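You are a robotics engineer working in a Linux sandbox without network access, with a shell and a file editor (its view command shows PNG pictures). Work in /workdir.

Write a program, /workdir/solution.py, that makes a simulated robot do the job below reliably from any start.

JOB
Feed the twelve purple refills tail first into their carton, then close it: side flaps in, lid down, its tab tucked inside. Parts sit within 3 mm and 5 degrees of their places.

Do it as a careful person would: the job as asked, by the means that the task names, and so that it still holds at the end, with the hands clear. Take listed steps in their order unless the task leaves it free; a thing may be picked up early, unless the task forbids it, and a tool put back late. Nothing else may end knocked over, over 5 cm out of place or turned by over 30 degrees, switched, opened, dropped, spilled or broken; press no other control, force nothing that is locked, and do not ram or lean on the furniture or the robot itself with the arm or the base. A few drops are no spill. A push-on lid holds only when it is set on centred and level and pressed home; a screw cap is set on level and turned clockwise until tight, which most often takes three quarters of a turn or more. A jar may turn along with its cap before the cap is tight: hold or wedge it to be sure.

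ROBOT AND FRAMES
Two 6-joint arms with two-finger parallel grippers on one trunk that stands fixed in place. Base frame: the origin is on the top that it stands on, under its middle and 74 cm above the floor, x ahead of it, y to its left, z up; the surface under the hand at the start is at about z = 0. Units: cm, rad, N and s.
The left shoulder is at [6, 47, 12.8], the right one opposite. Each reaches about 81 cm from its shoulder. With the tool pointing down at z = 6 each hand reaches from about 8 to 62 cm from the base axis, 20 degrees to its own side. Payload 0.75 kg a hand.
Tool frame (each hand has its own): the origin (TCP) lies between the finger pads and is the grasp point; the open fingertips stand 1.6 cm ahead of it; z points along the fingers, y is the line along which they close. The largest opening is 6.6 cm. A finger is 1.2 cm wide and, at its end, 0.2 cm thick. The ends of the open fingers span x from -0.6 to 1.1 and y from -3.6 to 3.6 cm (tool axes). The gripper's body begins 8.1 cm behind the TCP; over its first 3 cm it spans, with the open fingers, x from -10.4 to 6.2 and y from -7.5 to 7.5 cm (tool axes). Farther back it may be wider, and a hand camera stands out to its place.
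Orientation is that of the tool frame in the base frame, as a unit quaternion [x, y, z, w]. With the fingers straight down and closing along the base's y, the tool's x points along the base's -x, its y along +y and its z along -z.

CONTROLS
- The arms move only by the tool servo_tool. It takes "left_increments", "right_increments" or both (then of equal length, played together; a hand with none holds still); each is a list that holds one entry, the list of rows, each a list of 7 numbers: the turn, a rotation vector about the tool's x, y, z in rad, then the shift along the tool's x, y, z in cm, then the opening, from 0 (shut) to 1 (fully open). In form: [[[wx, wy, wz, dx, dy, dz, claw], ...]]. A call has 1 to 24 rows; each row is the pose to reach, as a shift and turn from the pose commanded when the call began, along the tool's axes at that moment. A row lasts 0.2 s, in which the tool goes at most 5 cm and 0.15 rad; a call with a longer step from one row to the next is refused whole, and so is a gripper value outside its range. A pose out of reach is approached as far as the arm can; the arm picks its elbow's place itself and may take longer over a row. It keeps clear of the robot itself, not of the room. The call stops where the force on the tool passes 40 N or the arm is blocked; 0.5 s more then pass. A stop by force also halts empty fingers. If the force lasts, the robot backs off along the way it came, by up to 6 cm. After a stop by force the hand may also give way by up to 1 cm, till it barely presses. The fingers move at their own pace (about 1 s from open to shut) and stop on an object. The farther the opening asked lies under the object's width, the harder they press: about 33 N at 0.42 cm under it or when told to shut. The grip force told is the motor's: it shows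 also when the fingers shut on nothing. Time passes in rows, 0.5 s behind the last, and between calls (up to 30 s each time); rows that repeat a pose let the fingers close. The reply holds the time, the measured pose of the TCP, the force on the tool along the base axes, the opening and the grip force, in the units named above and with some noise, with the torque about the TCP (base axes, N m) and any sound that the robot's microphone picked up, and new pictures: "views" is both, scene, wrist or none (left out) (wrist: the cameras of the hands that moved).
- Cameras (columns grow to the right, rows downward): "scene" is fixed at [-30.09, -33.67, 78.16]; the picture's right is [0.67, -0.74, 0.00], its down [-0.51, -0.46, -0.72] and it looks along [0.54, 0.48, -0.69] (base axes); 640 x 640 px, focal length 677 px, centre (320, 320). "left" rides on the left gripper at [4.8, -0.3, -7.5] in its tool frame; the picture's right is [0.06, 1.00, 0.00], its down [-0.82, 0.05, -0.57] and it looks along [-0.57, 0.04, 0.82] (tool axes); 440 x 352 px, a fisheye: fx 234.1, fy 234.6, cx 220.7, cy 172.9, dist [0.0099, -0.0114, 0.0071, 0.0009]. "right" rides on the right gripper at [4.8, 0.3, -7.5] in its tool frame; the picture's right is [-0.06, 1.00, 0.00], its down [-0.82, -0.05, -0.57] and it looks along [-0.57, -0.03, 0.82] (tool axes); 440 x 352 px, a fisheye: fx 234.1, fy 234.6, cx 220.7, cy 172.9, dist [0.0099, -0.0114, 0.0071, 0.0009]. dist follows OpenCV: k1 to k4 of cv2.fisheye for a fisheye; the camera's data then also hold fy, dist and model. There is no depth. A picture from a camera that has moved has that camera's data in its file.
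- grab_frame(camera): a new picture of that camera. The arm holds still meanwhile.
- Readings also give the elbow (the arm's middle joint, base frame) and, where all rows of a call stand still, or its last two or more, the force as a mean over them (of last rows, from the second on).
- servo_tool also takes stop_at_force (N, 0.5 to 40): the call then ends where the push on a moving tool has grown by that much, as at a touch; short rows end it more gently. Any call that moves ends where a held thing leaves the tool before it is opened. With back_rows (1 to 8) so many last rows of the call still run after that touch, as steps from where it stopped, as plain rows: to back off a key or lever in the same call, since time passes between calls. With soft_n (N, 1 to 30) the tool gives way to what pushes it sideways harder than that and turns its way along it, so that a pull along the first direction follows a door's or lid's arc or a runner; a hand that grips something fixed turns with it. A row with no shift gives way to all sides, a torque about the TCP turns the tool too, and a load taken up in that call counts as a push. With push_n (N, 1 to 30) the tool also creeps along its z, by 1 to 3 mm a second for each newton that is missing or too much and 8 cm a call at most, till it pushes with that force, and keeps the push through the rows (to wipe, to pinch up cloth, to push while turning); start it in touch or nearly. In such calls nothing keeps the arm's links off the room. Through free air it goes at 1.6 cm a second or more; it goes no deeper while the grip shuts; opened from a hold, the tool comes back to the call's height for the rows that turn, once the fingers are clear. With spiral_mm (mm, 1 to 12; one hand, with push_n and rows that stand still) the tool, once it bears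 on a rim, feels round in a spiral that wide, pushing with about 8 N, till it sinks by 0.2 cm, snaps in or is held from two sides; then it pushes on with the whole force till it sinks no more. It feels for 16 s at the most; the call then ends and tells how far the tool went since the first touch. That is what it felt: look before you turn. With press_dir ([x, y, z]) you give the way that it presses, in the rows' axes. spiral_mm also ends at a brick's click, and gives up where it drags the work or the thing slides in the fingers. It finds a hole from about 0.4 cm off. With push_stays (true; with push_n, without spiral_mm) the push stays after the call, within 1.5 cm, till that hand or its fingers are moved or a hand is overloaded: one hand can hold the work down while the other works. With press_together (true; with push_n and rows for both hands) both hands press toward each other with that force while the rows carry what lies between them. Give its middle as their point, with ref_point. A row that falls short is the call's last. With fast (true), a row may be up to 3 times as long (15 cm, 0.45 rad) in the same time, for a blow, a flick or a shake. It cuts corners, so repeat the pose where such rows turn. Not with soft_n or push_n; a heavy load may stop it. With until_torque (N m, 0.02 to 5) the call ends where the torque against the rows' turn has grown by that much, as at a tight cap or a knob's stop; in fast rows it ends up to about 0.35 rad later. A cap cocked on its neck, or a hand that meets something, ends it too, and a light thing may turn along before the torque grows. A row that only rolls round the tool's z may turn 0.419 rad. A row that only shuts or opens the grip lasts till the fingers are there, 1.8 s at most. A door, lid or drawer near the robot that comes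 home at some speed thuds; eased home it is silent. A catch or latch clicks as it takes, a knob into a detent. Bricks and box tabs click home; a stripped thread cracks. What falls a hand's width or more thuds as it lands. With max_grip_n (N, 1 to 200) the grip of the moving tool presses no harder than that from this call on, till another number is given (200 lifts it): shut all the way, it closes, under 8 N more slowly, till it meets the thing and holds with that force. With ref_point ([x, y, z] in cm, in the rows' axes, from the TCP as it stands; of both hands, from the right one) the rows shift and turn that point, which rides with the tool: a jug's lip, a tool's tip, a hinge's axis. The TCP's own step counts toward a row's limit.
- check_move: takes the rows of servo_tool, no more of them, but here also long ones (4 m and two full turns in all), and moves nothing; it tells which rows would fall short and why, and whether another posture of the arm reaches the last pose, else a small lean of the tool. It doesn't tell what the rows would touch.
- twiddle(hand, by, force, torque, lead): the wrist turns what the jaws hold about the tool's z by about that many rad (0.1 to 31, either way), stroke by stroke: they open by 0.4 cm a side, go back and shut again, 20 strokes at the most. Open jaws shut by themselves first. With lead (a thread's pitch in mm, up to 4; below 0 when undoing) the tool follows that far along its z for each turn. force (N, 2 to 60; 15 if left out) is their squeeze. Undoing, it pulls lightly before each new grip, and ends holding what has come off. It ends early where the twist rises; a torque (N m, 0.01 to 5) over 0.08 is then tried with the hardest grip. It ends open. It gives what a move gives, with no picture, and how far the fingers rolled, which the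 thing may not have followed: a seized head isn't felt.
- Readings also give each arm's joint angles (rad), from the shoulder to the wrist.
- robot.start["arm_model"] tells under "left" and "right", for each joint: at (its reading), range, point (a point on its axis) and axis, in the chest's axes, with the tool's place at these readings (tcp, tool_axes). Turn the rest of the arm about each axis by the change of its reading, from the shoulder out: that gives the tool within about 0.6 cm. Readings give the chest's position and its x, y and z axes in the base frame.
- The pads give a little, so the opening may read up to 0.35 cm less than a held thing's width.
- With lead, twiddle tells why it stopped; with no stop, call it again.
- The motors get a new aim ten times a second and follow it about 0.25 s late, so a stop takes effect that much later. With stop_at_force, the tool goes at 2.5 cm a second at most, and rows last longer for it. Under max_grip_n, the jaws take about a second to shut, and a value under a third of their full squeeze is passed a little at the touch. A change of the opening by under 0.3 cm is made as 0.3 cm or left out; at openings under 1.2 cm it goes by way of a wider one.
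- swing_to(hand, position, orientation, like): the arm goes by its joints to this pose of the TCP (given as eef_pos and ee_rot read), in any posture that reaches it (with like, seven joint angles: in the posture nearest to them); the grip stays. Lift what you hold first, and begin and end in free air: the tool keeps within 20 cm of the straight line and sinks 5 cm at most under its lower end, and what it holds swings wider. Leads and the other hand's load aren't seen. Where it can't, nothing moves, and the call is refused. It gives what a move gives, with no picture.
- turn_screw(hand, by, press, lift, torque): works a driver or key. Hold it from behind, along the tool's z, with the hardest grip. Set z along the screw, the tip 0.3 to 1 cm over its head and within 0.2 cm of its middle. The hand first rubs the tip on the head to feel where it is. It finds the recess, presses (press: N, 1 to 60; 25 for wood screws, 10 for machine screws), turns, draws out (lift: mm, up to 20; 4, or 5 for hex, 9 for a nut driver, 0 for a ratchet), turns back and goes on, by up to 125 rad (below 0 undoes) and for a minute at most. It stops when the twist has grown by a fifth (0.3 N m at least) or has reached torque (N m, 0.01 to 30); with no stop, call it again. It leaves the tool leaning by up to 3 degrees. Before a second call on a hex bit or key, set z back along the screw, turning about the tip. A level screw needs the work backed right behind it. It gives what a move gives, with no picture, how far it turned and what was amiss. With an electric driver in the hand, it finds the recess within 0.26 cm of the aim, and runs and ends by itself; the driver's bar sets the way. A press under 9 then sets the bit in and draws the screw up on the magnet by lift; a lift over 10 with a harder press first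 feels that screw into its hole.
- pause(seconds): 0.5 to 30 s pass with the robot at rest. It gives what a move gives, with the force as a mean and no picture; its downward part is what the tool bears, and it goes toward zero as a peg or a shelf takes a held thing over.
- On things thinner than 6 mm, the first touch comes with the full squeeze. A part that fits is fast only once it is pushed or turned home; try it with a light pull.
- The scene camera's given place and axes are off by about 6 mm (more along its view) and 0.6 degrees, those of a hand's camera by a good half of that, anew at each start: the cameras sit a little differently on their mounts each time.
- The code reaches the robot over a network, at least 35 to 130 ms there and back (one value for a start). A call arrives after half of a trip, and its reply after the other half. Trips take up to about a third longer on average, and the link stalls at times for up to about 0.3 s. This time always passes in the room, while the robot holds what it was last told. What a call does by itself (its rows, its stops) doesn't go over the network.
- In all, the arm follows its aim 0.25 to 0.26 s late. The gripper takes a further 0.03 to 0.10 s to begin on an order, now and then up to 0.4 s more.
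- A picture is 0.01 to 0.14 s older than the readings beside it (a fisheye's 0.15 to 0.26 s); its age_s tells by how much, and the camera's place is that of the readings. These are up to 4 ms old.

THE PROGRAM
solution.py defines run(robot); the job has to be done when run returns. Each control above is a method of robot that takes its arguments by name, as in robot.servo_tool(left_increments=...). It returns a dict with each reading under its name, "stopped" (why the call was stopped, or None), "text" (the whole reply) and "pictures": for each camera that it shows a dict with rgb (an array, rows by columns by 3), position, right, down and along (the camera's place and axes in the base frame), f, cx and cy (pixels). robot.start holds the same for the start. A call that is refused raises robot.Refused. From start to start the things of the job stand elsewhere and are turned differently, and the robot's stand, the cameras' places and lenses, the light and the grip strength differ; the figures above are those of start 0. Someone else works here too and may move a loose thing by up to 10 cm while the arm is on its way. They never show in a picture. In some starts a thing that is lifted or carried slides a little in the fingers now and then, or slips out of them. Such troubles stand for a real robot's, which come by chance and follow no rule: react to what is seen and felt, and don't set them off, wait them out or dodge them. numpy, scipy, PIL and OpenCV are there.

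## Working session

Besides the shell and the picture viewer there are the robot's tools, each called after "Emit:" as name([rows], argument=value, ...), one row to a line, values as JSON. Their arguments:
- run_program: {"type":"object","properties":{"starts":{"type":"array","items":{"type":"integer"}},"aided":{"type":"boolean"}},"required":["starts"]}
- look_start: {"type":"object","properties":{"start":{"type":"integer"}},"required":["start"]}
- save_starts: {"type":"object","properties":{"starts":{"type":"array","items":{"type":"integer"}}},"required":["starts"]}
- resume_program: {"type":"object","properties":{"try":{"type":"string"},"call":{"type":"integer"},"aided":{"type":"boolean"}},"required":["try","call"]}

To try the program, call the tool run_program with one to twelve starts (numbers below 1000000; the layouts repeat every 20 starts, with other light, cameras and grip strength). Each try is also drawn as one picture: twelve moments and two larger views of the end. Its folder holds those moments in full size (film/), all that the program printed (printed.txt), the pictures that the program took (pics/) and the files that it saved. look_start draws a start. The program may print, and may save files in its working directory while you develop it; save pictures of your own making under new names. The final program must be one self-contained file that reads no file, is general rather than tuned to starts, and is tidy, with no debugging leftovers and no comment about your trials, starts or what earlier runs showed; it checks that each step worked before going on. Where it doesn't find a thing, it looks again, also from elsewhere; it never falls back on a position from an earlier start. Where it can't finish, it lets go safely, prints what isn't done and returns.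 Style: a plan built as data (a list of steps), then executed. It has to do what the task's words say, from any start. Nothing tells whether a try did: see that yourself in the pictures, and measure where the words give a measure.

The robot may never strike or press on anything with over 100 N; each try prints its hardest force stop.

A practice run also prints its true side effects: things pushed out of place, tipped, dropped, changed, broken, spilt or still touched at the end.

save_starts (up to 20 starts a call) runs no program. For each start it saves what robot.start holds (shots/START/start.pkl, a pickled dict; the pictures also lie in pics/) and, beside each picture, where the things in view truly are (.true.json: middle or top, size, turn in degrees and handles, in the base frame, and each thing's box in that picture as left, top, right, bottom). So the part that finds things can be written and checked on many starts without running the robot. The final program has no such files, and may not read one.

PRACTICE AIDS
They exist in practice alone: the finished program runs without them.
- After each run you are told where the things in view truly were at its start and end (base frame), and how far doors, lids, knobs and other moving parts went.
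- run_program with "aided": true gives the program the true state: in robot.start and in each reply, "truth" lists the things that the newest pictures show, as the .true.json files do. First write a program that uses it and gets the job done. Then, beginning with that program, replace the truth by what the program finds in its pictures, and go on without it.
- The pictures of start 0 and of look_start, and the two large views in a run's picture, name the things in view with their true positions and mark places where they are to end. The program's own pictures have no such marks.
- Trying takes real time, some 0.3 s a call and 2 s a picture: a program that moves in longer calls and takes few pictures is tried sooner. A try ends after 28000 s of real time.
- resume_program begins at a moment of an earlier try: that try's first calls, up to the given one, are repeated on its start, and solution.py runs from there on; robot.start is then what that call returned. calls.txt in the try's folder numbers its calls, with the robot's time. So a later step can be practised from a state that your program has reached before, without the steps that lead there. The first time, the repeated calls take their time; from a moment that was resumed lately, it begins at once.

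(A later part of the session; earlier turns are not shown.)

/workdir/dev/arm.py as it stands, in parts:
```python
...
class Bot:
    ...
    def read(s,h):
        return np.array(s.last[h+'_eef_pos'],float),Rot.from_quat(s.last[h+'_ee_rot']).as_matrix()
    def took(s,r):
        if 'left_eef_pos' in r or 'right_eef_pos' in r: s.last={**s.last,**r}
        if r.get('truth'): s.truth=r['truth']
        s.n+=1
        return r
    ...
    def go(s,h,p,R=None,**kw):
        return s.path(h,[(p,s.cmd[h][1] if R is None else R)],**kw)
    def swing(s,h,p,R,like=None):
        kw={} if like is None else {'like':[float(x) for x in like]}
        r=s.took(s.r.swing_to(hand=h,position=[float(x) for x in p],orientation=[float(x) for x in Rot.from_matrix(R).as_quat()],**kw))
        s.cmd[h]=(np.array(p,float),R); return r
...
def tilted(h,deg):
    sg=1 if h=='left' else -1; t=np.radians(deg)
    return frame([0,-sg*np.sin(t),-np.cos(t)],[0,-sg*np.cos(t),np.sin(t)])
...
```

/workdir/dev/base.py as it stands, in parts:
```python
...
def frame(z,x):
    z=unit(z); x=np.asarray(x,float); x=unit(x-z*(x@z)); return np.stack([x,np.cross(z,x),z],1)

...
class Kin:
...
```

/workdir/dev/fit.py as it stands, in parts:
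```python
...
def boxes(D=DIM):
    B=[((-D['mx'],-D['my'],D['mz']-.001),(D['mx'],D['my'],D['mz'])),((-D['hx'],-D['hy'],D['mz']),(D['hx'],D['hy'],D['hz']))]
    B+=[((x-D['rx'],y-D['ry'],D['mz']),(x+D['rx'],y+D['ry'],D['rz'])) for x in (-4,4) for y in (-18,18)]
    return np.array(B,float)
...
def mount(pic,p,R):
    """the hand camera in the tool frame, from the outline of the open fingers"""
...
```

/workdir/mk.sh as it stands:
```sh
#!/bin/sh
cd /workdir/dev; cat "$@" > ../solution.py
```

```bash
cd /workdir; head -30 runs/006_start0/printed.txt | cut -c1-140
```

```text
[3] t=5.7  left p [18.84 20.44 29.44] off [ 0.04 -0.06 -0.56] roff [ 1.08  0.34 -0.73] F [2.1, -4.6, 3.3] w 6.6 0.1 q [0.82, -0.55, 0.0, 2.0
[4] t=7.6  right p [ 19.04 -19.51  29.51] off [ 0.24 -0.01 -0.49] roff [-1.18  0.19  0.42] F [4.8, 3.4, 5.1] w 6.6 0.0 q [0.848, -0.524, 0.0
[5] t=8.9  left p [18.71 22.32 25.61] off [-0.09 -0.18 -0.39] roff [ 1.    0.73 -0.35] F [2.3, -4.7, 4.2] w 6.6 0.1 q [0.75, -0.607, 0.0, 2.
[[-30.   30.   25.   20.   15.   10.    5.    0.   -5.  -10.  -20.  -30.  -20.  -10.    0.   10.   20.   30. ]
 [  6.3  22.2  16.6  11.5   8.1   8.2   8.7   6.9   8.1  10.3   8.4  13.8  13.3  13.   22.3  12.4  22.3  16. ]
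 [  5.1  20.8  13.7   9.2  10.    8.9   6.9  11.1   8.7   8.6   8.1   1.5  11.8  17.   17.7  17.8  18.5  15.6]
 [-24.8 -12.7 -17.8 -24.2 -26.6 -24.2 -22.3 -25.6 -24.6 -26.7 -27.  -24.8 -12.8  -9.1 -10.   -7.2 -11.   -5.2]
 [-10.4  -5.9 -12.1 -10.5 -10.   -9.4  -8.6 -12.2 -10.3 -12.7 -13.8 -15.1  -4.6   0.2  -7.4   0.9  -6.9   2. ]
 [  4.3   8.1  -1.1   3.9   2.9   1.6  -3.2   3.6   2.5   2.3   3.8   0.1   6.1   8.9   4.2   7.1   4.1   5.5]
 [  5.7  22.7  18.2  13.3   7.6   6.    5.6   8.6   8.5   6.4  11.3  19.9  14.6  11.8  21.6  13.1  20.4  14.8]]
creep [ 1.22 -0.43  1.18 -1.36  0.44  2.96]
[25] t=30.1  left p [18.91  3.73 26.95] off [ 0.11  0.23 -1.05] roff [ 1.32  0.16 -0.02] F [-2.4, 7.3, -3.7] w 6.6 0.1 q [1.131, -0.042, 0.0
[[-30.   30.   25.   20.   15.   10.    5.    0.   -5.  -10.  -20.  -30.  -20.  -10.    0.   10.   20.   30. ]
 [ -8.9  -2.3  -6.8  -6.9  -8.2 -10.7  -9.3 -11.6  -6.6  -6.5  -2.6  -2.5   4.3   4.8   1.2   2.1   3.8   5.6]
 [-24.1   1.4  -4.4  -9.6 -15.7 -19.6 -17.  -17.1 -17.  -21.9 -24.6 -24.7 -14.1  -4.6  -1.2   1.3  -0.1   2.5]
 [  3.6  18.   13.2   8.6   7.    3.7   3.5   2.5  -1.7   3.8   7.1   4.7  13.8  15.7  15.   13.4  16.3  15.5]
 [ -5.1   8.1   1.6  -3.1  -3.4  -0.   -2.3   1.6  -4.7  -7.1 -11.4 -13.5  -6.3  -7.2   2.4  -4.2  -1.4  -4.1]
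 [ -5.7   0.1  -8.2 -11.4 -11.7 -12.4  -9.6  -8.2  -4.3  -9.1 -14.3  -8.4   1.6  -0.3   2.2   2.9  -0.7  -2.1]
 [ -9.1 -10.  -14.7 -10.  -10.5 -14.9  -7.4 -11.1  -7.8  -3.    0.9   1.9   5.    7.7   2.9   2.5   3.8   2.6]]
creep [0.34 0.27 4.84 1.83 0.72 0.49]
[45] t=51.0  left p [18.67  3.23 39.07] off [-0.13 -0.27 -0.93] roff [ 1.    0.55 -0.54] F [-4.9, 9.4, -9.0] w 6.6 0.1 q [1.112, 0.143, 0.0,
[[-30.   30.   25.   20.   15.   10.    5.    0.   -5.  -10.  -20.  -30.  -20.  -10.    0.   10.   20.   30. ]
 [  3.6   5.3   1.1  -4.7  -2.3  -4.1  -0.9  -2.5  -1.6  -3.2   4.    3.7  10.4   8.7   6.2   7.6   6.6   6.7]
 [-29.8   2.8  -3.6 -11.5 -13.7 -19.6 -26.  -25.7 -25.  -26.5 -24.9 -25.9 -17.   -5.5  -1.4   3.9   3.8   3.3]
 [ 19.2  16.3  11.8  13.5   4.3   8.9  13.1  14.5   9.1  14.3   6.2  11.1  14.8  11.4  22.   14.4  14.1  16.4]
 [ -2.6  11.1   2.6   3.6   4.2   3.9   1.    4.5   3.5   8.6  -4.5  -2.4   7.2   7.2  12.5   5.5   9.3   8.8]
 [-17.8   0.2  -9.8 -11.4  -5.5  -8.8 -16.8 -15.4 -13.  -15.6 -11.8 -12.1  -4.9   0.2  -9.   -2.7  -2.2  -4.2]
 [-11.2  -3.8  -6.7 -14.1 -13.7 -11.4 -14.4 -13.6 -12.8 -15.8  -8.4  -7.5   1.7  -2.4  -5.6  -1.6  -6.   -3.9]]
creep [ 1.13  1.61  0.67 -0.53  2.36 -0.56]
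[66] t=73.8  right p [ 18.79 -21.5   25.66] off [-0.01  0.   -0.34] roff [-1.08  0.66  0.33] F [1.6, 4.5, 4.4] w 6.6 0.0 q [0.78, -0.585, 0.
```

```bash
cd /workdir; cat > dev/e4.py <<'E'
def run(robot):
    b=Bot(robot); O=np.array([18.8,.5,0]); log=[]
    K={h:Kin(robot.start['arm_model'][h],np.array(robot.start['chest position'])) for h in ('left','right')}
    b.go('left',[27,22,33]); b.go('right',[28,-22,34])
    h='left'
    b.swing(h,O+[0,20,30],tilted(h,40),like=[.8,-.4,0,2,.5,.9,2.3])
    b.go(h,O+[0,3,28])
    def say(t): print(t,b.last['clock'],b.last['left_eef_pos'],b.last['left_ee_rot'],b.last['left_joint angles'],b.last['right_eef_pos'])
    say('go')
    for i in range(3): b.took(robot.pause(seconds=.5)); say('pause')
    for i in range(4): b.go(h,*b.cmd[h],hold=0); say('zero')
    for i in range(2): b.go(h,*b.cmd[h],hold=6); say('zero6')
    for i in range(8): b.go(h,b.cmd[h][0]+[.15,0,0],hold=0); say('+x')
    for i in range(8): b.go(h,b.cmd[h][0]+[-.15,0,0],hold=3); say('-x')
    for i in range(8): b.go(h,b.cmd[h][0]+[0,0,-.15],hold=0); say('-z')
    for i in range(8): b.go(h,b.cmd[h][0]+[0,0,.15],hold=3); say('+z')
E
./mk.sh base.py arm.py e4.py
```

```text
(no output)
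```

Emit:
run_program(starts=[0])

```text
start 0: the program ran to its end; ended at 54 s after 45 calls; force stops 0; side effects: none; picture: runs/007_start0/film.png
truly, at the start (base frame, cm): purple ink refill middle [14.8, 14.0, 10.3], turned 180.0 degrees; purple ink refill middle [22.8, 14.0, 10.3], turned 180.0 degrees; purple ink refill middle [14.8, 18.5, 10.3], turned 180.0 degrees; purple ink refill middle [22.8, 18.5, 10.3], turned 180.0 degrees; purple ink refill middle [14.8, 23.0, 10.3], turned 180.0 degrees; purple ink refill middle [22.8, 23.0, 10.3], turned 180.0 degrees; purple ink refill middle [14.8, -13.0, 10.3], turned 180.0 degrees; purple ink refill middle [22.8, -13.0, 10.3], turned 180.0 degrees; purple ink refill middle [14.8, -17.5, 10.3], turned 180.0 degrees; purple ink refill middle [22.8, -17.5, 10.3], turned 180.0 degrees; purple ink refill middle [14.8, -22.0, 10.3], turned 180.0 degrees; purple ink refill middle [22.8, -22.0, 10.3], turned 180.0 degrees; purple ink carton tuck tab middle [23.4, 0.5, 24.1], turned to 12.0 degrees (shut 100.0, open 0.0); purple ink carton lid middle [22.0, 0.5, 21.7], turned to 122.0 degrees (shut 0.0, open 150.0); purple ink carton right flap middle [19.0, -2.7, 21.0], turned to 118.0 degrees (shut 0.0, open 140.0); purple ink carton left flap middle [19.0, 3.6, 21.1], turned to 112.0 degrees (shut 0.0, open 140.0)
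truly, at the end (base frame, cm): purple ink refill middle [14.8, 14.0, 10.3], turned 180.0 degrees; purple ink refill middle [22.8, 14.0, 10.3], turned 180.0 degrees; purple ink refill middle [14.8, 18.5, 10.3], turned 180.0 degrees; purple ink refill middle [22.8, 18.5, 10.3], turned 180.0 degrees; purple ink refill middle [14.8, 23.0, 10.3], turned 180.0 degrees; purple ink refill middle [22.8, 23.0, 10.3], turned 180.0 degrees; purple ink refill middle [14.8, -13.0, 10.3], turned 180.0 degrees; purple ink refill middle [22.8, -13.0, 10.3], turned 180.0 degrees; purple ink refill middle [14.8, -17.5, 10.3], turned 180.0 degrees; purple ink refill middle [22.8, -17.5, 10.3], turned 180.0 degrees; purple ink refill middle [14.8, -22.0, 10.3], turned 180.0 degrees; purple ink refill middle [22.8, -22.0, 10.3], turned 180.0 degrees; purple ink carton left flap middle [19.0, 3.6, 21.1], turned to 112.0 degrees (shut 0.0, open 140.0); purple ink carton tuck tab middle [23.4, 0.5, 24.1], turned to 12.0 degrees (shut 100.0, open 0.0); purple ink carton lid middle [22.0, 0.5, 21.7], turned to 122.0 degrees (shut 0.0, open 150.0); purple ink carton right flap middle [19.0, -2.7, 21.0], turned to 118.0 degrees (shut 0.0, open 140.0)
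truly, parts that move: purple ink carton tuck tab turns from 100 (shut) to 0 (open) degrees: 12 at the start, 12 to 12 on the way, 12 at the end; purple ink carton lid turns from 0 (shut) to 150 (open) degrees: 122 at the start, 122 to 122 on the way, 122 at the end; purple ink carton right flap turns from 0 (shut) to 140 (open) degrees: 118 at the start, 118 to 118 on the way, 118 at the end; purple ink carton left flap turns from 0 (shut) to 140 (open) degrees: 112 at the start, 112 to 112 on the way, 112 at the end
 1.658, 0.325, 0.949, 2.62] [28.01, -21.97, 33.87]
-x 33.7 [19.37, 3.49, 26.92] [0.668, -0.667, 0.229, 0.237] [1.159, -0.068, 0.0, 1.658, 0.321, 0.949, 2.625] [28.01, -21.98, 33.88]
-x 35.1 [19.21, 3.41, 26.92] [0.668, -0.667, 0.23, 0.237] [1.164, -0.068, 0.0, 1.658, 0.319, 0.948, 2.628] [28.01, -21.98, 33.88]
-x 36.5 [19.02, 3.41, 26.88] [0.668, -0.667, 0.229, 0.236] [1.169, -0.068, 0.0, 1.658, 0.314, 0.948, 2.635] [28.01, -21.99, 33.89]
-z 37.3 [19.03, 3.4, 26.72] [0.669, -0.667, 0.229, 0.235] [1.169, -0.068, 0.0, 1.665, 0.314, 0.942, 2.635] [28.01, -21.99, 33.89]
-z 38.1 [19.02, 3.38, 26.67] [0.669, -0.667, 0.229, 0.236] [1.171, -0.068, 0.0, 1.667, 0.314, 0.939, 2.635] [28.01, -21.99, 33.89]
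-z 38.9 [19.03, 3.43, 26.41] [0.669, -0.667, 0.228, 0.236] [1.171, -0.068, 0.0, 1.676, 0.314, 0.932, 2.635] [28.0, -22.01, 33.89]
-z 39.7 [19.08, 3.42, 26.32] [0.67, -0.666, 0.23, 0.235] [1.171, -0.07, 0.0, 1.679, 0.314, 0.925, 2.635] [28.0, -22.01, 33.89]
-z 40.6 [19.01, 3.45, 26.07] [0.67, -0.666, 0.228, 0.235] [1.171, -0.07, 0.0, 1.686, 0.316, 0.923, 2.634] [28.0, -22.01, 33.89]
-z 41.5 [19.02, 3.43, 26.06] [0.67, -0.666, 0.228, 0.235] [1.171, -0.07, 0.0, 1.688, 0.318, 0.92, 2.634] [28.0, -22.01, 33.89]
-z 42.3 [18.97, 3.48, 25.81] [0.67, -0.666, 0.228, 0.236] [1.171, -0.07, 0.0, 1.696, 0.319, 0.915, 2.63] [28.0, -22.02, 33.9]
-z 43.1 [18.97, 3.46, 25.77] [0.67, -0.666, 0.229, 0.236] [1.171, -0.07, 0.0, 1.698, 0.321, 0.911, 2.627] [28.0, -22.02, 33.9]
+z 44.5 [18.96, 3.47, 25.77] [0.67, -0.666, 0.229, 0.236] [1.171, -0.07, 0.0, 1.698, 0.321, 0.911, 2.627] [28.0, -22.02, 33.9]
+z 45.9 [18.94, 3.49, 25.76] [0.67, -0.666, 0.228, 0.236] [1.171, -0.07, 0.0, 1.698, 0.321, 0.911, 2.627] [28.0, -22.03, 33.91]
+z 47.3 [18.88, 3.56, 25.74] [0.669, -0.667, 0.226, 0.236] [1.171, -0.07, 0.0, 1.698, 0.321, 0.916, 2.627] [28.0, -22.03, 33.91]
+z 48.8 [18.86, 3.56, 25.81] [0.669, -0.668, 0.226, 0.235] [1.171, -0.072, 0.0, 1.695, 0.321, 0.922, 2.628] [28.0, -22.04, 33.91]
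+z 50.2 [18.88, 3.56, 25.96] [0.669, -0.668, 0.226, 0.235] [1.171, -0.072, 0.0, 1.691, 0.319, 0.925, 2.628] [28.0, -22.04, 33.92]
+z 51.6 [18.89, 3.56, 26.12] [0.669, -0.668, 0.226, 0.235] [1.171, -0.072, 0.0, 1.686, 0.318, 0.93, 2.63] [28.0, -22.04, 33.92]
+z 53.0 [18.87, 3.53, 26.3] [-0.668, 0.668, -0.226, -0.236] [1.173, -0.072, 0.0, 1.681, 0.318, 0.935, 2.63] [28.0, -22.05, 33.92]
+z 54.4 [18.88, 3.6, 26.39] [0.669, -0.668, 0.225, 0.234] [1.173, -0.072, 0.0, 1.677, 0.314, 0.941, 2.635] [28.0, -22.05, 33.93]
```

```bash
cd /workdir; cat runs/007_start0/printed.txt | cut -c1-160
```

```text
go 7.9 [18.89, 3.85, 26.99] [0.668, -0.667, 0.229, 0.236] [1.169, -0.086, 0.0, 1.676, 0.316, 0.948, 2.634] [28.03, -21.83, 33.8]
pause 9.0 [18.89, 3.83, 27.01] [0.668, -0.667, 0.23, 0.236] [1.169, -0.084, 0.0, 1.674, 0.314, 0.948, 2.635] [28.02, -21.82, 33.79]
pause 10.1 [18.89, 3.82, 27.03] [-0.668, 0.668, -0.23, -0.236] [1.169, -0.084, 0.0, 1.674, 0.314, 0.948, 2.635] [28.02, -21.83, 33.79]
pause 11.3 [18.87, 3.81, 27.05] [-0.668, 0.668, -0.23, -0.236] [1.169, -0.084, 0.0, 1.672, 0.314, 0.946, 2.635] [28.02, -21.84, 33.8]
zero 12.2 [18.87, 3.8, 27.06] [-0.668, 0.668, -0.23, -0.236] [1.169, -0.084, 0.0, 1.672, 0.314, 0.946, 2.635] [28.02, -21.85, 33.8]
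zero 13.0 [18.87, 3.79, 27.07] [-0.667, 0.668, -0.231, -0.237] [1.169, -0.084, 0.0, 1.672, 0.314, 0.946, 2.635] [28.02, -21.85, 33.8]
zero 13.8 [18.87, 3.78, 27.08] [-0.667, 0.668, -0.231, -0.237] [1.169, -0.084, 0.0, 1.672, 0.314, 0.946, 2.635] [28.02, -21.86, 33.8]
zero 14.6 [18.87, 3.77, 27.09] [-0.667, 0.668, -0.231, -0.237] [1.169, -0.084, 0.0, 1.67, 0.314, 0.946, 2.635] [28.02, -21.87, 33.81]
zero6 16.6 [18.87, 3.75, 27.11] [-0.667, 0.668, -0.231, -0.237] [1.169, -0.084, 0.0, 1.67, 0.314, 0.946, 2.635] [28.02, -21.89, 33.82]
zero6 18.6 [18.87, 3.74, 27.12] [0.667, -0.667, 0.231, 0.236] [1.171, -0.084, 0.0, 1.67, 0.314, 0.946, 2.635] [28.02, -21.9, 33.83]
+x 19.4 [18.87, 3.73, 27.13] [-0.667, 0.668, -0.231, -0.236] [1.171, -0.084, 0.0, 1.67, 0.314, 0.946, 2.635] [28.02, -21.91, 33.84]
+x 20.2 [18.85, 3.71, 27.11] [-0.667, 0.667, -0.231, -0.237] [1.171, -0.082, 0.0, 1.669, 0.316, 0.946, 2.634] [28.02, -21.92, 33.84]
+x 21.0 [18.91, 3.68, 27.01] [-0.666, 0.668, -0.23, -0.238] [1.169, -0.079, 0.0, 1.669, 0.318, 0.946, 2.63] [28.02, -21.92, 33.84]
+x 21.9 [19.08, 3.68, 27.01] [-0.667, 0.668, -0.23, -0.237] [1.164, -0.079, 0.0, 1.669, 0.323, 0.948, 2.625] [28.02, -21.93, 33.84]
+x 22.7 [19.14, 3.67, 26.93] [-0.667, 0.668, -0.229, -0.237] [1.162, -0.077, 0.0, 1.667, 0.323, 0.948, 2.623] [28.02, -21.93, 33.85]
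+x 23.5 [19.46, 3.69, 26.98] [0.667, -0.667, 0.23, 0.238] [1.154, -0.073, 0.0, 1.662, 0.328, 0.951, 2.616] [28.02, -21.94, 33.85]
+x 24.3 [19.53, 3.63, 26.98] [-0.667, 0.668, -0.229, -0.237] [1.152, -0.07, 0.0, 1.66, 0.33, 0.951, 2.613] [28.02, -21.94, 33.85]
+x 25.1 [19.72, 3.67, 26.98] [-0.667, 0.668, -0.229, -0.238] [1.147, -0.068, 0.0, 1.658, 0.333, 0.955, 2.608] [28.02, -21.94, 33.86]
-x 26.5 [19.74, 3.64, 26.95] [-0.667, 0.668, -0.229, -0.237] [1.147, -0.066, 0.0, 1.656, 0.333, 0.953, 2.606] [28.01, -21.94, 33.85]
-x 27.9 [19.74, 3.62, 26.96] [-0.667, 0.668, -0.23, -0.237] [1.147, -0.066, 0.0, 1.656, 0.333, 0.953, 2.606] [28.01, -21.95, 33.86]
-x 29.4 [19.77, 3.62, 26.96] [0.668, -0.667, 0.23, 0.237] [1.147, -0.066, 0.0, 1.656, 0.332, 0.951, 2.609] [28.01, -21.96, 33.86]
-x 30.9 [19.65, 3.55, 26.94] [0.668, -0.667, 0.23, 0.237] [1.152, -0.068, 0.0, 1.656, 0.328, 0.949, 2.615] [28.01, -21.96, 33.87]
-x 32.3 [19.51, 3.53, 26.93] [0.668, -0.667, 0.23, 0.236] [1.155, -0.068, 0.0, 1.658, 0.325, 0.949, 2.62] [28.01, -21.97, 33.87]
-x 33.7 [19.37, 3.49, 26.92] [0.668, -0.667, 0.229, 0.237] [1.159, -0.068, 0.0, 1.658, 0.321, 0.949, 2.625] [28.01, -21.98, 33.88]
-x 35.1 [19.21, 3.41, 26.92] [0.668, -0.667, 0.23, 0.237] [1.164, -0.068, 0.0, 1.658, 0.319, 0.948, 2.628] [28.01, -21.98, 33.88]
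-x 36.5 [19.02, 3.41, 26.88] [0.668, -0.667, 0.229, 0.236] [1.169, -0.068, 0.0, 1.658, 0.314, 0.948, 2.635] [28.01, -21.99, 33.89]
-z 37.3 [19.03, 3.4, 26.72] [0.669, -0.667, 0.229, 0.235] [1.169, -0.068, 0.0, 1.665, 0.314, 0.942, 2.635] [28.01, -21.99, 33.89]
-z 38.1 [19.02, 3.38, 26.67] [0.669, -0.667, 0.229, 0.236] [1.171, -0.068, 0.0, 1.667, 0.314, 0.939, 2.635] [28.01, -21.99, 33.89]
-z 38.9 [19.03, 3.43, 26.41] [0.669, -0.667, 0.228, 0.236] [1.171, -0.068, 0.0, 1.676, 0.314, 0.932, 2.635] [28.0, -22.01, 33.89]
-z 39.7 [19.08, 3.42, 26.32] [0.67, -0.666, 0.23, 0.235] [1.171, -0.07, 0.0, 1.679, 0.314, 0.925, 2.635] [28.0, -22.01, 33.89]
-z 40.6 [19.01, 3.45, 26.07] [0.67, -0.666, 0.228, 0.235] [1.171, -0.07, 0.0, 1.686, 0.316, 0.923, 2.634] [28.0, -22.01, 33.89]
-z 41.5 [19.02, 3.43, 26.06] [0.67, -0.666, 0.228, 0.235] [1.171, -0.07, 0.0, 1.688, 0.318, 0.92, 2.634] [28.0, -22.01, 33.89]
-z 42.3 [18.97, 3.48, 25.81] [0.67, -0.666, 0.228, 0.236] [1.171, -0.07, 0.0, 1.696, 0.319, 0.915, 2.63] [28.0, -22.02, 33.9]
-z 43.1 [18.97, 3.46, 25.77] [0.67, -0.666, 0.229, 0.236] [1.171, -0.07, 0.0, 1.698, 0.321, 0.911, 2.627] [28.0, -22.02, 33.9]
+z 44.5 [18.96, 3.47, 25.77] [0.67, -0.666, 0.229, 0.236] [1.171, -0.07, 0.0, 1.698, 0.321, 0.911, 2.627] [28.0, -22.02, 33.9]
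+z 45.9 [18.94, 3.49, 25.76] [0.67, -0.666, 0.228, 0.236] [1.171, -0.07, 0.0, 1.698, 0.321, 0.911, 2.627] [28.0, -22.03, 33.91]
+z 47.3 [18.88, 3.56, 25.74] [0.669, -0.667, 0.226, 0.236] [1.171, -0.07, 0.0, 1.698, 0.321, 0.916, 2.627] [28.0, -22.03, 33.91]
+z 48.8 [18.86, 3.56, 25.81] [0.669, -0.668, 0.226, 0.235] [1.171, -0.072, 0.0, 1.695, 0.321, 0.922, 2.628] [28.0, -22.04, 33.91]
+z 50.2 [18.88, 3.56, 25.96] [0.669, -0.668, 0.226, 0.235] [1.171, -0.072, 0.0, 1.691, 0.319, 0.925, 2.628] [28.0, -22.04, 33.92]
+z 51.6 [18.89, 3.56, 26.12] [0.669, -0.668, 0.226, 0.235] [1.171, -0.072, 0.0, 1.686, 0.318, 0.93, 2.63] [28.0, -22.04, 33.92]
+z 53.0 [18.87, 3.53, 26.3] [-0.668, 0.668, -0.226, -0.236] [1.173, -0.072, 0.0, 1.681, 0.318, 0.935, 2.63] [28.0, -22.05, 33.92]
+z 54.4 [18.88, 3.6, 26.39] [0.669, -0.668, 0.225, 0.234] [1.173, -0.072, 0.0, 1.677, 0.314, 0.941, 2.635] [28.0, -22.05, 33.93]
```

```bash
mkdir -p /workdir/src && cd /workdir/src && cat > a_geo.py <<'E'
"""Feeds twelve refills into their carton and closes it.

All poses are given in the frame of the work board: its origin is on the table under the carton,
x points to the lid's hinge, y along the racks, z up. Lengths are in cm.
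"""
import copy

import cv2
import numpy as np
from scipy.ndimage import map_coordinates
from scipy.spatial.transform import Rotation

# ---------------------------------------------------------------- geometry


def unit(v):
    return np.asarray(v, float) / np.linalg.norm(v)


def turn(rotvec):
    return cv2.Rodrigues(np.asarray(rotvec, float))[0]


def turn_of(R):
    return Rotation.from_matrix(R).as_rotvec()


def axes(z, x):
    z = unit(z)
    x = unit(np.asarray(x, float) - z * np.dot(x, z))
    return np.stack([x, np.cross(z, x), z], 1)


class Camera:
    """A pinhole or fisheye camera at position p with axes R (right, down, along)."""

    def __init__(self, picture):
        self.rgb = picture["rgb"]
        self.p = np.array(picture["position"], float)
        self.R = axes(picture["along"], picture["right"])
        self.f = np.array([picture["f"], picture.get("fy", picture["f"])], float)
        self.c = np.array([picture["cx"], picture["cy"]], float)
        self.k = np.array(picture["dist"], float) if picture.get("model") == "fisheye" else None

    def at(self, p, R):
        other = copy.copy(self)
        other.p, other.R = p, R
        return other

    def nudged(self, step):
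        return self.at(self.p + step[:3], turn(step[3:]) @ self.R)

    def _bulge(self, angle):
        return np.polyval([*self.k[::-1], 1], angle * angle)

    def project(self, points):
        q = (np.asarray(points, float) - self.p) @ self.R
        if self.k is None:
            return q[..., :2] / q[..., 2:] * self.f + self.c
        r = np.linalg.norm(q[..., :2], axis=-1, keepdims=True) + 1e-12
        angle = np.arctan2(r, q[..., 2:])
        return q[..., :2] / r * angle * self._bulge(angle) * self.f + self.c

    def rays(self, pixels):
        m = (np.asarray(pixels, float) - self.c) / self.f
        if self.k is None:
            d = np.concatenate([m, np.ones_like(m[..., :1])], -1)
        else:
            r = np.linalg.norm(m, axis=-1, keepdims=True) + 1e-12
            angle = r
            for _ in range(5):
                angle = r / self._bulge(angle)
            d = np.concatenate([m / r * np.sin(angle), np.cos(angle)], -1)
        return d @ self.R.T / np.linalg.norm(d, axis=-1, keepdims=True)

    def normals(self, points, tangents):
        """Pixels of points on edges, the edges' normals there, and their pixels per cm."""
        uv = self.project(points)
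        t = (self.project(points + 0.02 * tangents) - uv) / 0.02
        scale = np.linalg.norm(t, axis=1) + 1e-9
        return uv, np.stack([-t[:, 1], t[:, 0]], 1) / scale[:, None], scale

    def slopes(self, points, normals):
        """How far points move along their normals in the picture as the camera is nudged."""
        uv = self.project(points)
        return np.stack([((self.nudged(e * 1e-4).project(points) - uv) * normals).sum(1) / 1e-4
                         for e in np.eye(6)], 1)


def sample(image, uv):
    return map_coordinates(image, [uv[..., 1], uv[..., 0]], order=1, mode="nearest")


def blurred(image, sigma=0.7):
    return cv2.GaussianBlur(image.astype(np.float32), (0, 0), sigma)


def warmth(rgb):
    """Red less blue: high on wood, low on the mat."""
    image = blurred(rgb)
    return image[..., 0] - image[..., 2]


def steepest_rise(image, uv, normals, reach):
    """Offset along each normal of the steepest rise of the image, and its height."""
    s = np.arange(-reach - 1, reach + 1.01, 0.5)
    profile = sample(image, uv[:, None] + s[None, :, None] * normals[:, None])
    rise, s = profile[:, 4:] - profile[:, :-4], s[2:-2]
    j = np.clip((rise * (1 - 0.3 * (s / reach) ** 2)).argmax(1), 1, len(s) - 2)
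    a, b, c = (rise[np.arange(len(j)), j + i] for i in (-1, 0, 1))
    return s[j] + 0.5 * np.clip(0.5 * (a - c) / np.minimum(a - 2 * b + c, -1e-6), -1, 1), b


def robust_step(slopes, offsets, scale, stiffness, strain):
    """The step that explains the offsets, outliers aside, against a prior already off by strain."""
    step = np.zeros(slopes.shape[1])
    for _ in range(8):
        w = 1 / (1 + ((offsets - slopes @ step) / scale) ** 2)
        step = np.linalg.solve(slopes.T @ (slopes * w[:, None]) + stiffness,
                               slopes.T @ (w * offsets) - stiffness @ strain)
    return step, offsets - slopes @ step

E
cat > b_board.py <<'E'

# ---------------------------------------------------------------- the work board

RIM, HALF_X, HALF_Y = 20.1, 2.05, 2.7      # the carton's mouth
FLOOR = 1.5                                # the carton's floor
FLAP, LID, TAB = 1.85, 4.1, 1.3            # lengths from the creases
LENGTH, WIDTH, SLOT_FOOT = 18.0, 2.7, 1.3  # a refill, and where its tail stands in a rack
SLOTS = [(x, side * y) for y in (22.5, 18.0, 13.5) for x in (-4.0, 4.0) for side in (1, -1)]

# The mat, the carton's holder and the four racks, as pairs of opposite corners.
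BLOCKS = np.array([((-8.37, -26.86, 0.829), (8.37, 26.86, 0.83)),
                   ((-3.83, -4.22, 0.83), (3.83, 4.22, 6.97))]
                  + [((x - 1.62, y - 7.21, 0.83), (x + 1.62, y + 7.21, 6.02))
                     for x in (-4, 4) for y in (-18, 18)])
CARTON = [((-2.2, -2.85, 6), (2.2, 2.85, 20.1)), ((-2.1, -3.7, 20), (2.1, 3.7, 22)),
          ((2, -2.8, 20), (3.4, 2.8, 22.5)), ((3, -2.8, 21.5), (5.3, 2.8, 25))]
EDGE_BIAS = 0.48                           # px by which wood bleeds into the mat


def block_edges(step):
    """Points along all edges of the blocks, their directions and their blocks' numbers."""
    rows = []
    for i, (low, high) in enumerate(BLOCKS):
        for a in range(3):
            u, v = (a + 1) % 3, (a + 2) % 3
            n = max(1, int((high[a] - low[a]) / step))
            for pu in (low[u], high[u]):
                for pv in (low[v], high[v]):
                    part = np.zeros((n, 7))
                    part[:, a] = low[a] + (high[a] - low[a]) * (np.arange(n) + 0.5) / n
                    part[:, u], part[:, v], part[:, 3 + a], part[:, 6] = pu, pv, 1, i
                    rows.append(part)
    rows = np.concatenate(rows)
    return rows[:, :3], rows[:, 3:6], rows[:, 6].astype(int)


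EDGES = block_edges(0.6)


def first_hit(origin, rays, boxes):
    """The number of the box that each ray meets first (-1: none), and the distance."""
    d = np.where(abs(rays) < 1e-9, 1e-9, rays)[:, None, :]
    a, b = (boxes[None, :, 0] - origin) / d, (boxes[None, :, 1] - origin) / d
    near, far = np.minimum(a, b).max(-1), np.maximum(a, b).min(-1)
    t = np.where((near < far) & (near > 0), near, 1e3)
    return np.where(t.min(1) < 1e3, t.argmin(1), -1), t.min(1)


def solids(slots):
    """The blocks and all that stands on them and may hide them."""
    refills = [((x - 0.3, y - 1.45, 6), (x + 0.3, y + 1.45, 19.4)) for x, y in slots]
    return np.concatenate([BLOCKS, np.array(CARTON + refills, float)])


def outline(camera, slots, free):
    """Edge points at which wood borders on the mat in this view, with normals toward the wood."""
    points, tangents, block = EDGES
    low, high = BLOCKS[block, 0], BLOCKS[block, 1]
    facing = ((points <= low + 1e-6) & (camera.p < low)) | ((points >= high - 1e-6) & (camera.p > high))
    uv, n, scale = camera.normals(points, tangents)
    keep = np.where(block == 0, points[:, 2] >= high[:, 2] - 1e-6, facing.sum(1) == 1)
    keep &= ((points - camera.p) @ camera.R[:, 2] > 1) & (scale > 0.6)
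    keep &= ((uv > 4) & (uv < np.array(free.shape[::-1]) - 5)).all(1) & (sample(free, uv) > 0.5)
    points, uv, n, block, facing = points[keep], uv[keep], n[keep], block[keep], facing[keep]
    ahead, behind = (first_hit(camera.p, camera.rays(uv + s * n), solids(slots))[0] for s in (2.5, -2.5))
    keep = (ahead == 0) != (behind == 0)
    keep &= np.where(ahead == 0, behind, ahead) == np.where(block == 0, -1, block)
    n = n * np.where(ahead == 0, -1, 1)[:, None]
    inward = camera.rays(uv + 2 * n)
    beside = camera.p + inward * first_hit(camera.p, inward, BLOCKS)[1][:, None]
    keep &= (block == 0) | ((abs(beside - points) * facing).sum(1) < 0.01)
    return points[keep], uv[keep], n[keep]


def contrast(image, free, uv, normals, gap):
    """Mean rise of the image across many candidate outlines at once."""
    def pick(source, q):
        return source[np.clip(q[..., 1] + 0.5, 0, source.shape[0] - 1).astype(int),
                      np.clip(q[..., 0] + 0.5, 0, source.shape[1] - 1).astype(int)]
    rise = pick(image, uv + gap * normals) - pick(image, uv - gap * normals)
    limit = 0.5 * np.ptp(np.percentile(image, [10, 90]))
    return (np.clip(rise, -limit, limit) * pick(free, uv)).mean(-1)


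def aim(camera, slots, free, span):
    """Turns the camera, by up to span degrees about each axis, onto the board's outline."""
    points, uv, n = (a[::2] for a in outline(camera, slots, np.ones_like(free)))
    if len(points) < 20:
        return camera
    steps = np.radians(np.arange(-span, span + 0.01, 1.0))
    grid = np.array([(a, b, c) for a in steps for b in steps for c in steps[::2]])
    flow = np.stack([(camera.nudged(np.r_[0, 0, 0, camera.R @ e * 0.02]).project(points) - uv) / 0.02
                     for e in np.eye(3)], -1)
    score = contrast(blurred(warmth(camera.rgb), 1.5), free, uv + np.einsum("nij,gj->gni", flow, grid), n, 3)
    return camera.nudged(np.r_[0, 0, 0, camera.R @ grid[score.argmax()]])


def fit_board(camera, slots, free, prior, stiffness):
    """The camera's pose that lays the outline onto the picture, and the share of it that matches."""
    image = warmth(camera.rgb)
    for reach in (8, 5, 3, 2, 2, 2):
        points, uv, n = outline(camera, slots, free)
        if len(points) < 40:
            return camera, 0.0
        offset, rise = steepest_rise(image, uv, n, reach)
        good = rise > max(2.0, 0.25 * np.percentile(rise, 75))
        strain = np.r_[camera.p - prior.p, turn_of(camera.R @ prior.R.T)]
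        step, rest = robust_step(camera.slopes(points[good], n[good]), offset[good] - EDGE_BIAS,
                                 max(0.5, reach / 4), stiffness, strain)
        camera = camera.nudged(step)
    return camera, float((abs(rest) < 0.7).sum() / len(points))


def find_board(picture, slots):
    """The board's origin and axes in the base frame from a scene picture, or None."""
    camera = Camera(picture)
    free = np.ones(camera.rgb.shape[:2], np.float32)
    image = blurred(warmth(camera.rgb), 2.5)
    middle = np.array([24.0, 0, 0])
    shifts = np.array([(x, y, 0) for x in np.arange(-16, 16.1) for y in np.arange(-20, 20.1)])
    best = []
    for yaw in np.radians(np.arange(-30, 31, 3)):
        R = turn([0, 0, yaw])
        view = camera.at(R.T @ (camera.p - middle), R.T @ camera.R)
        points, _, n = (a[::2] for a in outline(view, slots, free))
        if len(points) > 20:
            score = contrast(image, free, view.project(points + (shifts @ R)[:, None]), n, 4)
            best.append((score.max(), middle + shifts[score.argmax()], R))
    for _, origin, R in sorted(best, key=lambda b: -b[0])[:3]:
        view = camera.at(R.T @ (camera.p - origin), R.T @ camera.R)
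        view, match = fit_board(view, slots, free, view, np.diag([0.1] * 3 + [30.0] * 3))
        if match > 0.45:
            R = camera.R @ view.R.T
            origin = camera.p - R @ view.p
            ray = unit(origin - camera.p)
            return origin - ray * origin[2] / ray[2], turn([0, 0, turn_of(R)[2]])
    return None

E
cat > c_arm.py <<'E'

# ---------------------------------------------------------------- the arms

OPENING = 6.6
# A finger's outline as its hand's camera sees it, wide open, in the tool frame.
FINGER = np.array([[1.852, 5.299, -3.171], [0.858, 3.332, 1.637], [-0.105, 3.286, 1.532], [-2.067, 3.772, -4.5]])
TIP = np.array([-0.1, 0, 1.55])            # the lowest corner of the shut fingers
POSTURE = [0.8, -0.4, 0, 2.0, 0.5, 0.9, 2.3]
DEAD_BAND = np.array([4, 8, 5.5, 3.5, 3.5, 3.5]) * 1e-3   # rad that a joint trails its aim by friction


class Trouble(Exception):
    """A step could not be done."""


def camera_mount(picture, p, R):
    """A hand camera's true pose in its tool frame, from the outline of the open fingers."""
    given = Camera(picture)
    given = given.at(R.T @ (given.p - p), R.T @ given.R)
    image = np.sqrt(blurred(given.rgb).mean(2))
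    points, tangents = [], []
    for side in (1, -1):
        corners = FINGER * [1, side, 1]
        for i, (first, last, count) in enumerate([(0.05, 0.92, 14), (0.25, 0.75, 5), (0.04, 0.95, 24)]):
            edge = corners[i + 1] - corners[i]
            points += [corners[i] + t * edge for t in np.linspace(first, last, count)]
            tangents += [side * unit(edge)] * count
    points, tangents = np.array(points), np.array(tangents)
    stiffness = np.diag(1 / np.array([0.9, 0.9, 1.2, 0.0105, 0.0105, 0.0105]) ** 2)
    strain = np.zeros(6)
    for reach in (20, 12, 6, 3, 2):
        camera = given.nudged(strain)
        uv, n, _ = camera.normals(points, tangents)
        offset, rise = steepest_rise(image, uv, n, reach)
        good = rise > 0.3 * np.median(rise)
        strain = strain + robust_step(camera.slopes(points[good], n[good]), offset[good],
                                      max(0.5, reach / 5), stiffness, strain)[0]
    return given.nudged(strain)


def past_fingers(mount, width):
    """1 where a hand's camera sees past its own fingers, else 0."""
    height, breadth = mount.rgb.shape[:2]
    free = np.ones((height, breadth), np.uint8)
    for side, far in ((1, breadth + 50), (-1, -50)):
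        a, b, c, d = (FINGER - [0, (OPENING - width) / 2, 0]) * [1, side, 1]
        uv = mount.project([a, (a + b) / 2, b, c, d, d + 0.45 * (d - c)])
        corners = np.vstack([[far, uv[0, 1] - 12], uv[0] - [0, 10], uv[1:],
                             [uv[-1, 0], height + 50], [far, height + 50]])
        cv2.fillPoly(free, [np.round(corners).astype(np.int32)], 0)
    return cv2.erode(free, np.ones((9, 9), np.uint8)).astype(np.float32)


class Arm:
    """One arm, steered in the board's frame. Its camera tells how far the readings are off."""

    def __init__(self, cell, name):
        self.cell, self.robot, self.name = cell, cell.robot, name
        self.side = 1 if name == "left" else -1
        self.model = {key: np.array(value) for key, value in self.robot.start["arm_model"][name].items()}
        self.aim = self.reading()
        self.claw = min(1.0, self.width() / OPENING)
        self.slack = np.zeros(6)
        self.mount = None
        self.shift, self.twist = np.zeros(3), np.eye(3)
        self.located = False

    def reading(self):
        state = self.cell.state
        return (np.array(state[self.name + "_eef_pos"], float),
                Rotation.from_quat(state[self.name + "_ee_rot"]).as_matrix())

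    def width(self):
        return self.cell.state[self.name + "_grip_width"]

    def pose(self):
        """Where the tool truly is on the board."""
        p, R = self.reading()
        return self.cell.axes.T @ (p - self.cell.origin) + self.shift, self.twist @ self.cell.axes.T @ R

    def as_read(self, p, R):
        return self.cell.origin + self.cell.axes @ (p - self.shift), self.cell.axes @ self.twist.T @ R

    def tilted(self, tilt, roll=0.0):
        """Fingers closing along x, leaning by tilt toward this arm, their ends swung to +x by roll."""
        s, c = np.sin(np.radians(tilt)), np.cos(np.radians(tilt))
        return turn([0, -np.radians(roll), 0]) @ axes([0, -self.side * s, -c], [0, -self.side * c, s])

    def jacobian(self, joints):
        model, R, t, lines = self.model, np.eye(3), np.zeros(3), []
        for axis, point, angle in zip(model["axis"], model["point"], joints - model["at"]):
            lines.append((R @ axis, R @ point + t))
            step = turn(axis * angle)
            t, R = t + R @ (point - step @ point), R @ step
        tcp = R @ model["tcp"] + t
        return np.array([np.r_[np.cross(a, tcp - o), a] for a, o in lines if a.any()]).T

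    def rows(self, way, speed):
        """Aims that lead the tool along the way, each joint's friction allowed for."""
        joints = np.array(self.cell.state[self.name + "_joint angles"], float)
        driven = self.model["axis"].any(1)
        p, R = self.reading()
        lead, lead_turn, slack = self.aim[0] - p, self.aim[1] @ R.T, self.slack
        for goal, goal_R in (self.as_read(np.asarray(q, float), Q) for q, Q in way):
            step = np.r_[goal - p, turn_of(goal_R @ R.T)]
            count = int(max(np.linalg.norm(step[:3]) / speed, np.linalg.norm(step[3:]) / 0.1)) + 1
            for _ in range(count):
                p, R = p + step[:3] / count, turn(step[3:] / count) @ R
                J = self.jacobian(joints)
                change = np.linalg.lstsq(J, step / count, rcond=1e-4)[0]
                joints[driven] += change
                slack = np.where(abs(change) * count > 0.001, DEAD_BAND * np.sign(change), slack)
                extra = J @ (slack - self.slack)
                yield p + lead + extra[:3], turn(extra[3:]) @ lead_turn @ R, slack

    def play(self, aims, **options):
        """Sends the aims; False where the robot stopped short."""
        for i in range(0, len(aims), 24):
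            p0, R0 = self.aim
            part = aims[i:i + 24]
            rows = [[*map(float, turn_of(R0.T @ R)), *map(float, R0.T @ (p - p0)), float(self.claw)]
                    for p, R, _ in part]
            reply = self.cell.call("servo_tool", **{self.name + "_increments": [rows]}, **options)
            self.aim, self.slack = part[-1][:2], part[-1][2]
            if reply["stopped"]:
                self.aim = self.reading()
                return False
        return True

    def move(self, *way, speed=2.5, claw=None, **options):
        """Goes through the poses (position, axes) at speed cm a row."""
        if claw is not None:
            self.claw = claw
        aims = list(self.rows(way, speed))
        return self.play(aims + aims[-1:], **options)

    def settle(self, p, R, within=0.1, tries=3, speed=1.5):
        for _ in range(tries):
            now, now_R = self.pose()
            if np.linalg.norm(now - p) < within and np.linalg.norm(turn_of(R @ now_R.T)) < within / 15:
                break
            self.move((p, R), speed=speed)

    def grip(self, claw, rows=4, **options):
        self.claw = claw
        return self.play([(*self.aim, self.slack)] * rows, **options)

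    def swing(self, p, R):
        p, R = self.as_read(np.asarray(p, float), R)
        self.cell.call("swing_to", hand=self.name, position=p.tolist(), like=POSTURE,
                       orientation=Rotation.from_matrix(R).as_quat().tolist())
        self.aim, self.slack = (p, R), np.zeros(6)

    def camera(self):
        """A new picture, placed on the board by the readings."""
        p, R = self.pose()
        return Camera(self.cell.picture(self.name)).at(p + R @ self.mount.p, R @ self.mount.R)

    def locate(self):
        """Corrects the readings by a picture of the board; returns the camera, or None."""
        guess = self.camera()
        free = past_fingers(self.mount, self.width())
        stiffness = np.diag([0.1] * 3 + [30.0] * 3)
        for span in ((3, 9) if self.located else (9,)):
            camera, match = fit_board(aim(guess, self.cell.slots, free, span), self.cell.slots, free, guess, stiffness)
            if match > 0.55:
                before, before_R = self.pose()
                R = camera.R @ self.mount.R.T
                self.shift = self.shift + camera.p - R @ self.mount.p - before
                self.twist = R @ before_R.T @ self.twist
                self.located, self.match = True, match
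                return camera
        return None


class Cell:
    """The robot, its newest readings and what is known of the board."""

    def __init__(self, robot):
        self.robot, self.state = robot, dict(robot.start)
        self.origin, self.axes = np.zeros(3), np.eye(3)
        self.slots = list(SLOTS)
        self.arms = {name: Arm(self, name) for name in ("left", "right")}

    def call(self, control, **arguments):
        reply = getattr(self.robot, control)(**arguments)
        self.state.update(reply)
        return reply

    def picture(self, camera):
        return self.call("grab_frame", camera=camera)["pictures"][camera]

E
cd /workdir; cat > t11.py <<'E'
import pickle,time,json
for f in ('a_geo','b_board','c_arm'): exec(open(f'src/{f}.py').read())
np.set_printoptions(precision=2,suppress=True,linewidth=170)
for s in range(20):
    st=pickle.load(open(f'shots/{s}/start.pkl','rb')); t=time.time()
    y0={6:5.5,16:5.5,7:-4.5,12:-4.5,13:-4.5,14:-4.5}.get(s,.5)
    r=find_board(st['pictures']['scene'],SLOTS)
    print(s,None if r is None else (r[0]-[18.8,y0,0],np.degrees(turn_of(r[1])[2]).round(1)),round(time.time()-t,2),st['left_eef_pos'],st['right_eef_pos'],st['left_grip_width'])
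E
python3 t11.py
```

```text
0 (array([ 0.68, -0.38,  0.  ]), np.float64(-0.2)) 0.5 [26.46, 11.7, 29.85] [27.72, -7.92, 29.75] 6.6
1 (array([-0.32,  0.89,  0.  ]), np.float64(0.2)) 0.49 [27.16, 10.01, 29.78] [25.8, -12.97, 29.84] 6.6
2 (array([-0.38,  1.65,  0.  ]), np.float64(0.6)) 0.49 [27.16, 9.94, 29.82] [27.01, -10.07, 29.75] 6.59
3 (array([-0.95,  2.45,  0.  ]), np.float64(-0.3)) 0.45 [25.73, 13.24, 29.83] [26.66, -10.93, 29.75] 6.6
4 (array([ 1.5 , -1.13,  0.  ]), np.float64(-0.1)) 0.49 [25.63, 13.47, 29.85] [27.11, -9.78, 31.92] 6.6
5 (array([0.48, 0.73, 0.  ]), np.float64(0.3)) 0.5 [26.69, 11.26, 29.82] [26.67, -11.1, 29.78] 6.61
6 (array([-2.09, -0.29,  0.  ]), np.float64(-0.0)) 0.47 [28.71, 20.71, 29.91] [28.25, -5.61, 29.73] 6.6
7 (array([ 1.1 , -1.06,  0.  ]), np.float64(-0.3)) 0.47 [39.65, 46.88, 29.23] [34.8, -30.72, 29.92] 6.6
8 (array([ 0.  , -0.22,  0.  ]), np.float64(-0.1)) 0.5 [27.35, 9.4, 29.76] [26.74, -10.73, 29.8] 6.59
9 (array([0.17, 1.04, 0.  ]), np.float64(-0.1)) 0.48 [30.96, 17.23, 29.85] [26.25, -11.98, 29.82] 6.61
10 (array([ 0.25, -2.2 ,  0.  ]), np.float64(0.1)) 0.48 [27.19, 9.97, 29.81] [26.75, -10.83, 29.8] 6.59
11 (array([-0.17,  0.48,  0.  ]), np.float64(0.1)) 0.54 [26.17, 12.42, 29.8] [26.35, -11.68, 29.79] 6.6
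12 (array([-0.18,  1.52,  0.  ]), np.float64(0.3)) 0.48 [28.44, 5.51, 29.72] [31.35, -27.68, 29.92] 6.59
13 (array([0.57, 0.74, 0.  ]), np.float64(0.0)) 0.51 [28.11, 6.63, 29.71] [31.53, -27.49, 29.97] 6.6
14 (array([0.62, 0.24, 0.  ]), np.float64(-0.5)) 0.49 [29.99, 46.98, 32.43] [28.27, -21.28, 29.91] 6.61
15 (array([-0.3 , -1.25,  0.  ]), np.float64(0.0)) 0.48 [25.85, 13.09, 29.8] [26.93, -10.24, 29.78] 6.59
16 (array([0.44, 1.43, 0.  ]), np.float64(0.1)) 0.49 [27.53, 22.32, 29.9] [30.03, -47.01, 32.41] 6.6
17 (array([0.7 , 1.67, 0.  ]), np.float64(0.2)) 0.47 [26.8, 10.84, 29.79] [26.08, -12.48, 32.05] 6.6
18 (array([ 1.39, -0.08, -0.  ]), np.float64(-0.1)) 0.48 [26.13, 12.49, 29.84] [26.43, -11.59, 29.84] 6.59
19 (array([-0.06,  0.45,  0.  ]), np.float64(0.1)) 0.51 [25.74, 13.34, 29.82] [26.79, -10.62, 29.76] 6.6
```

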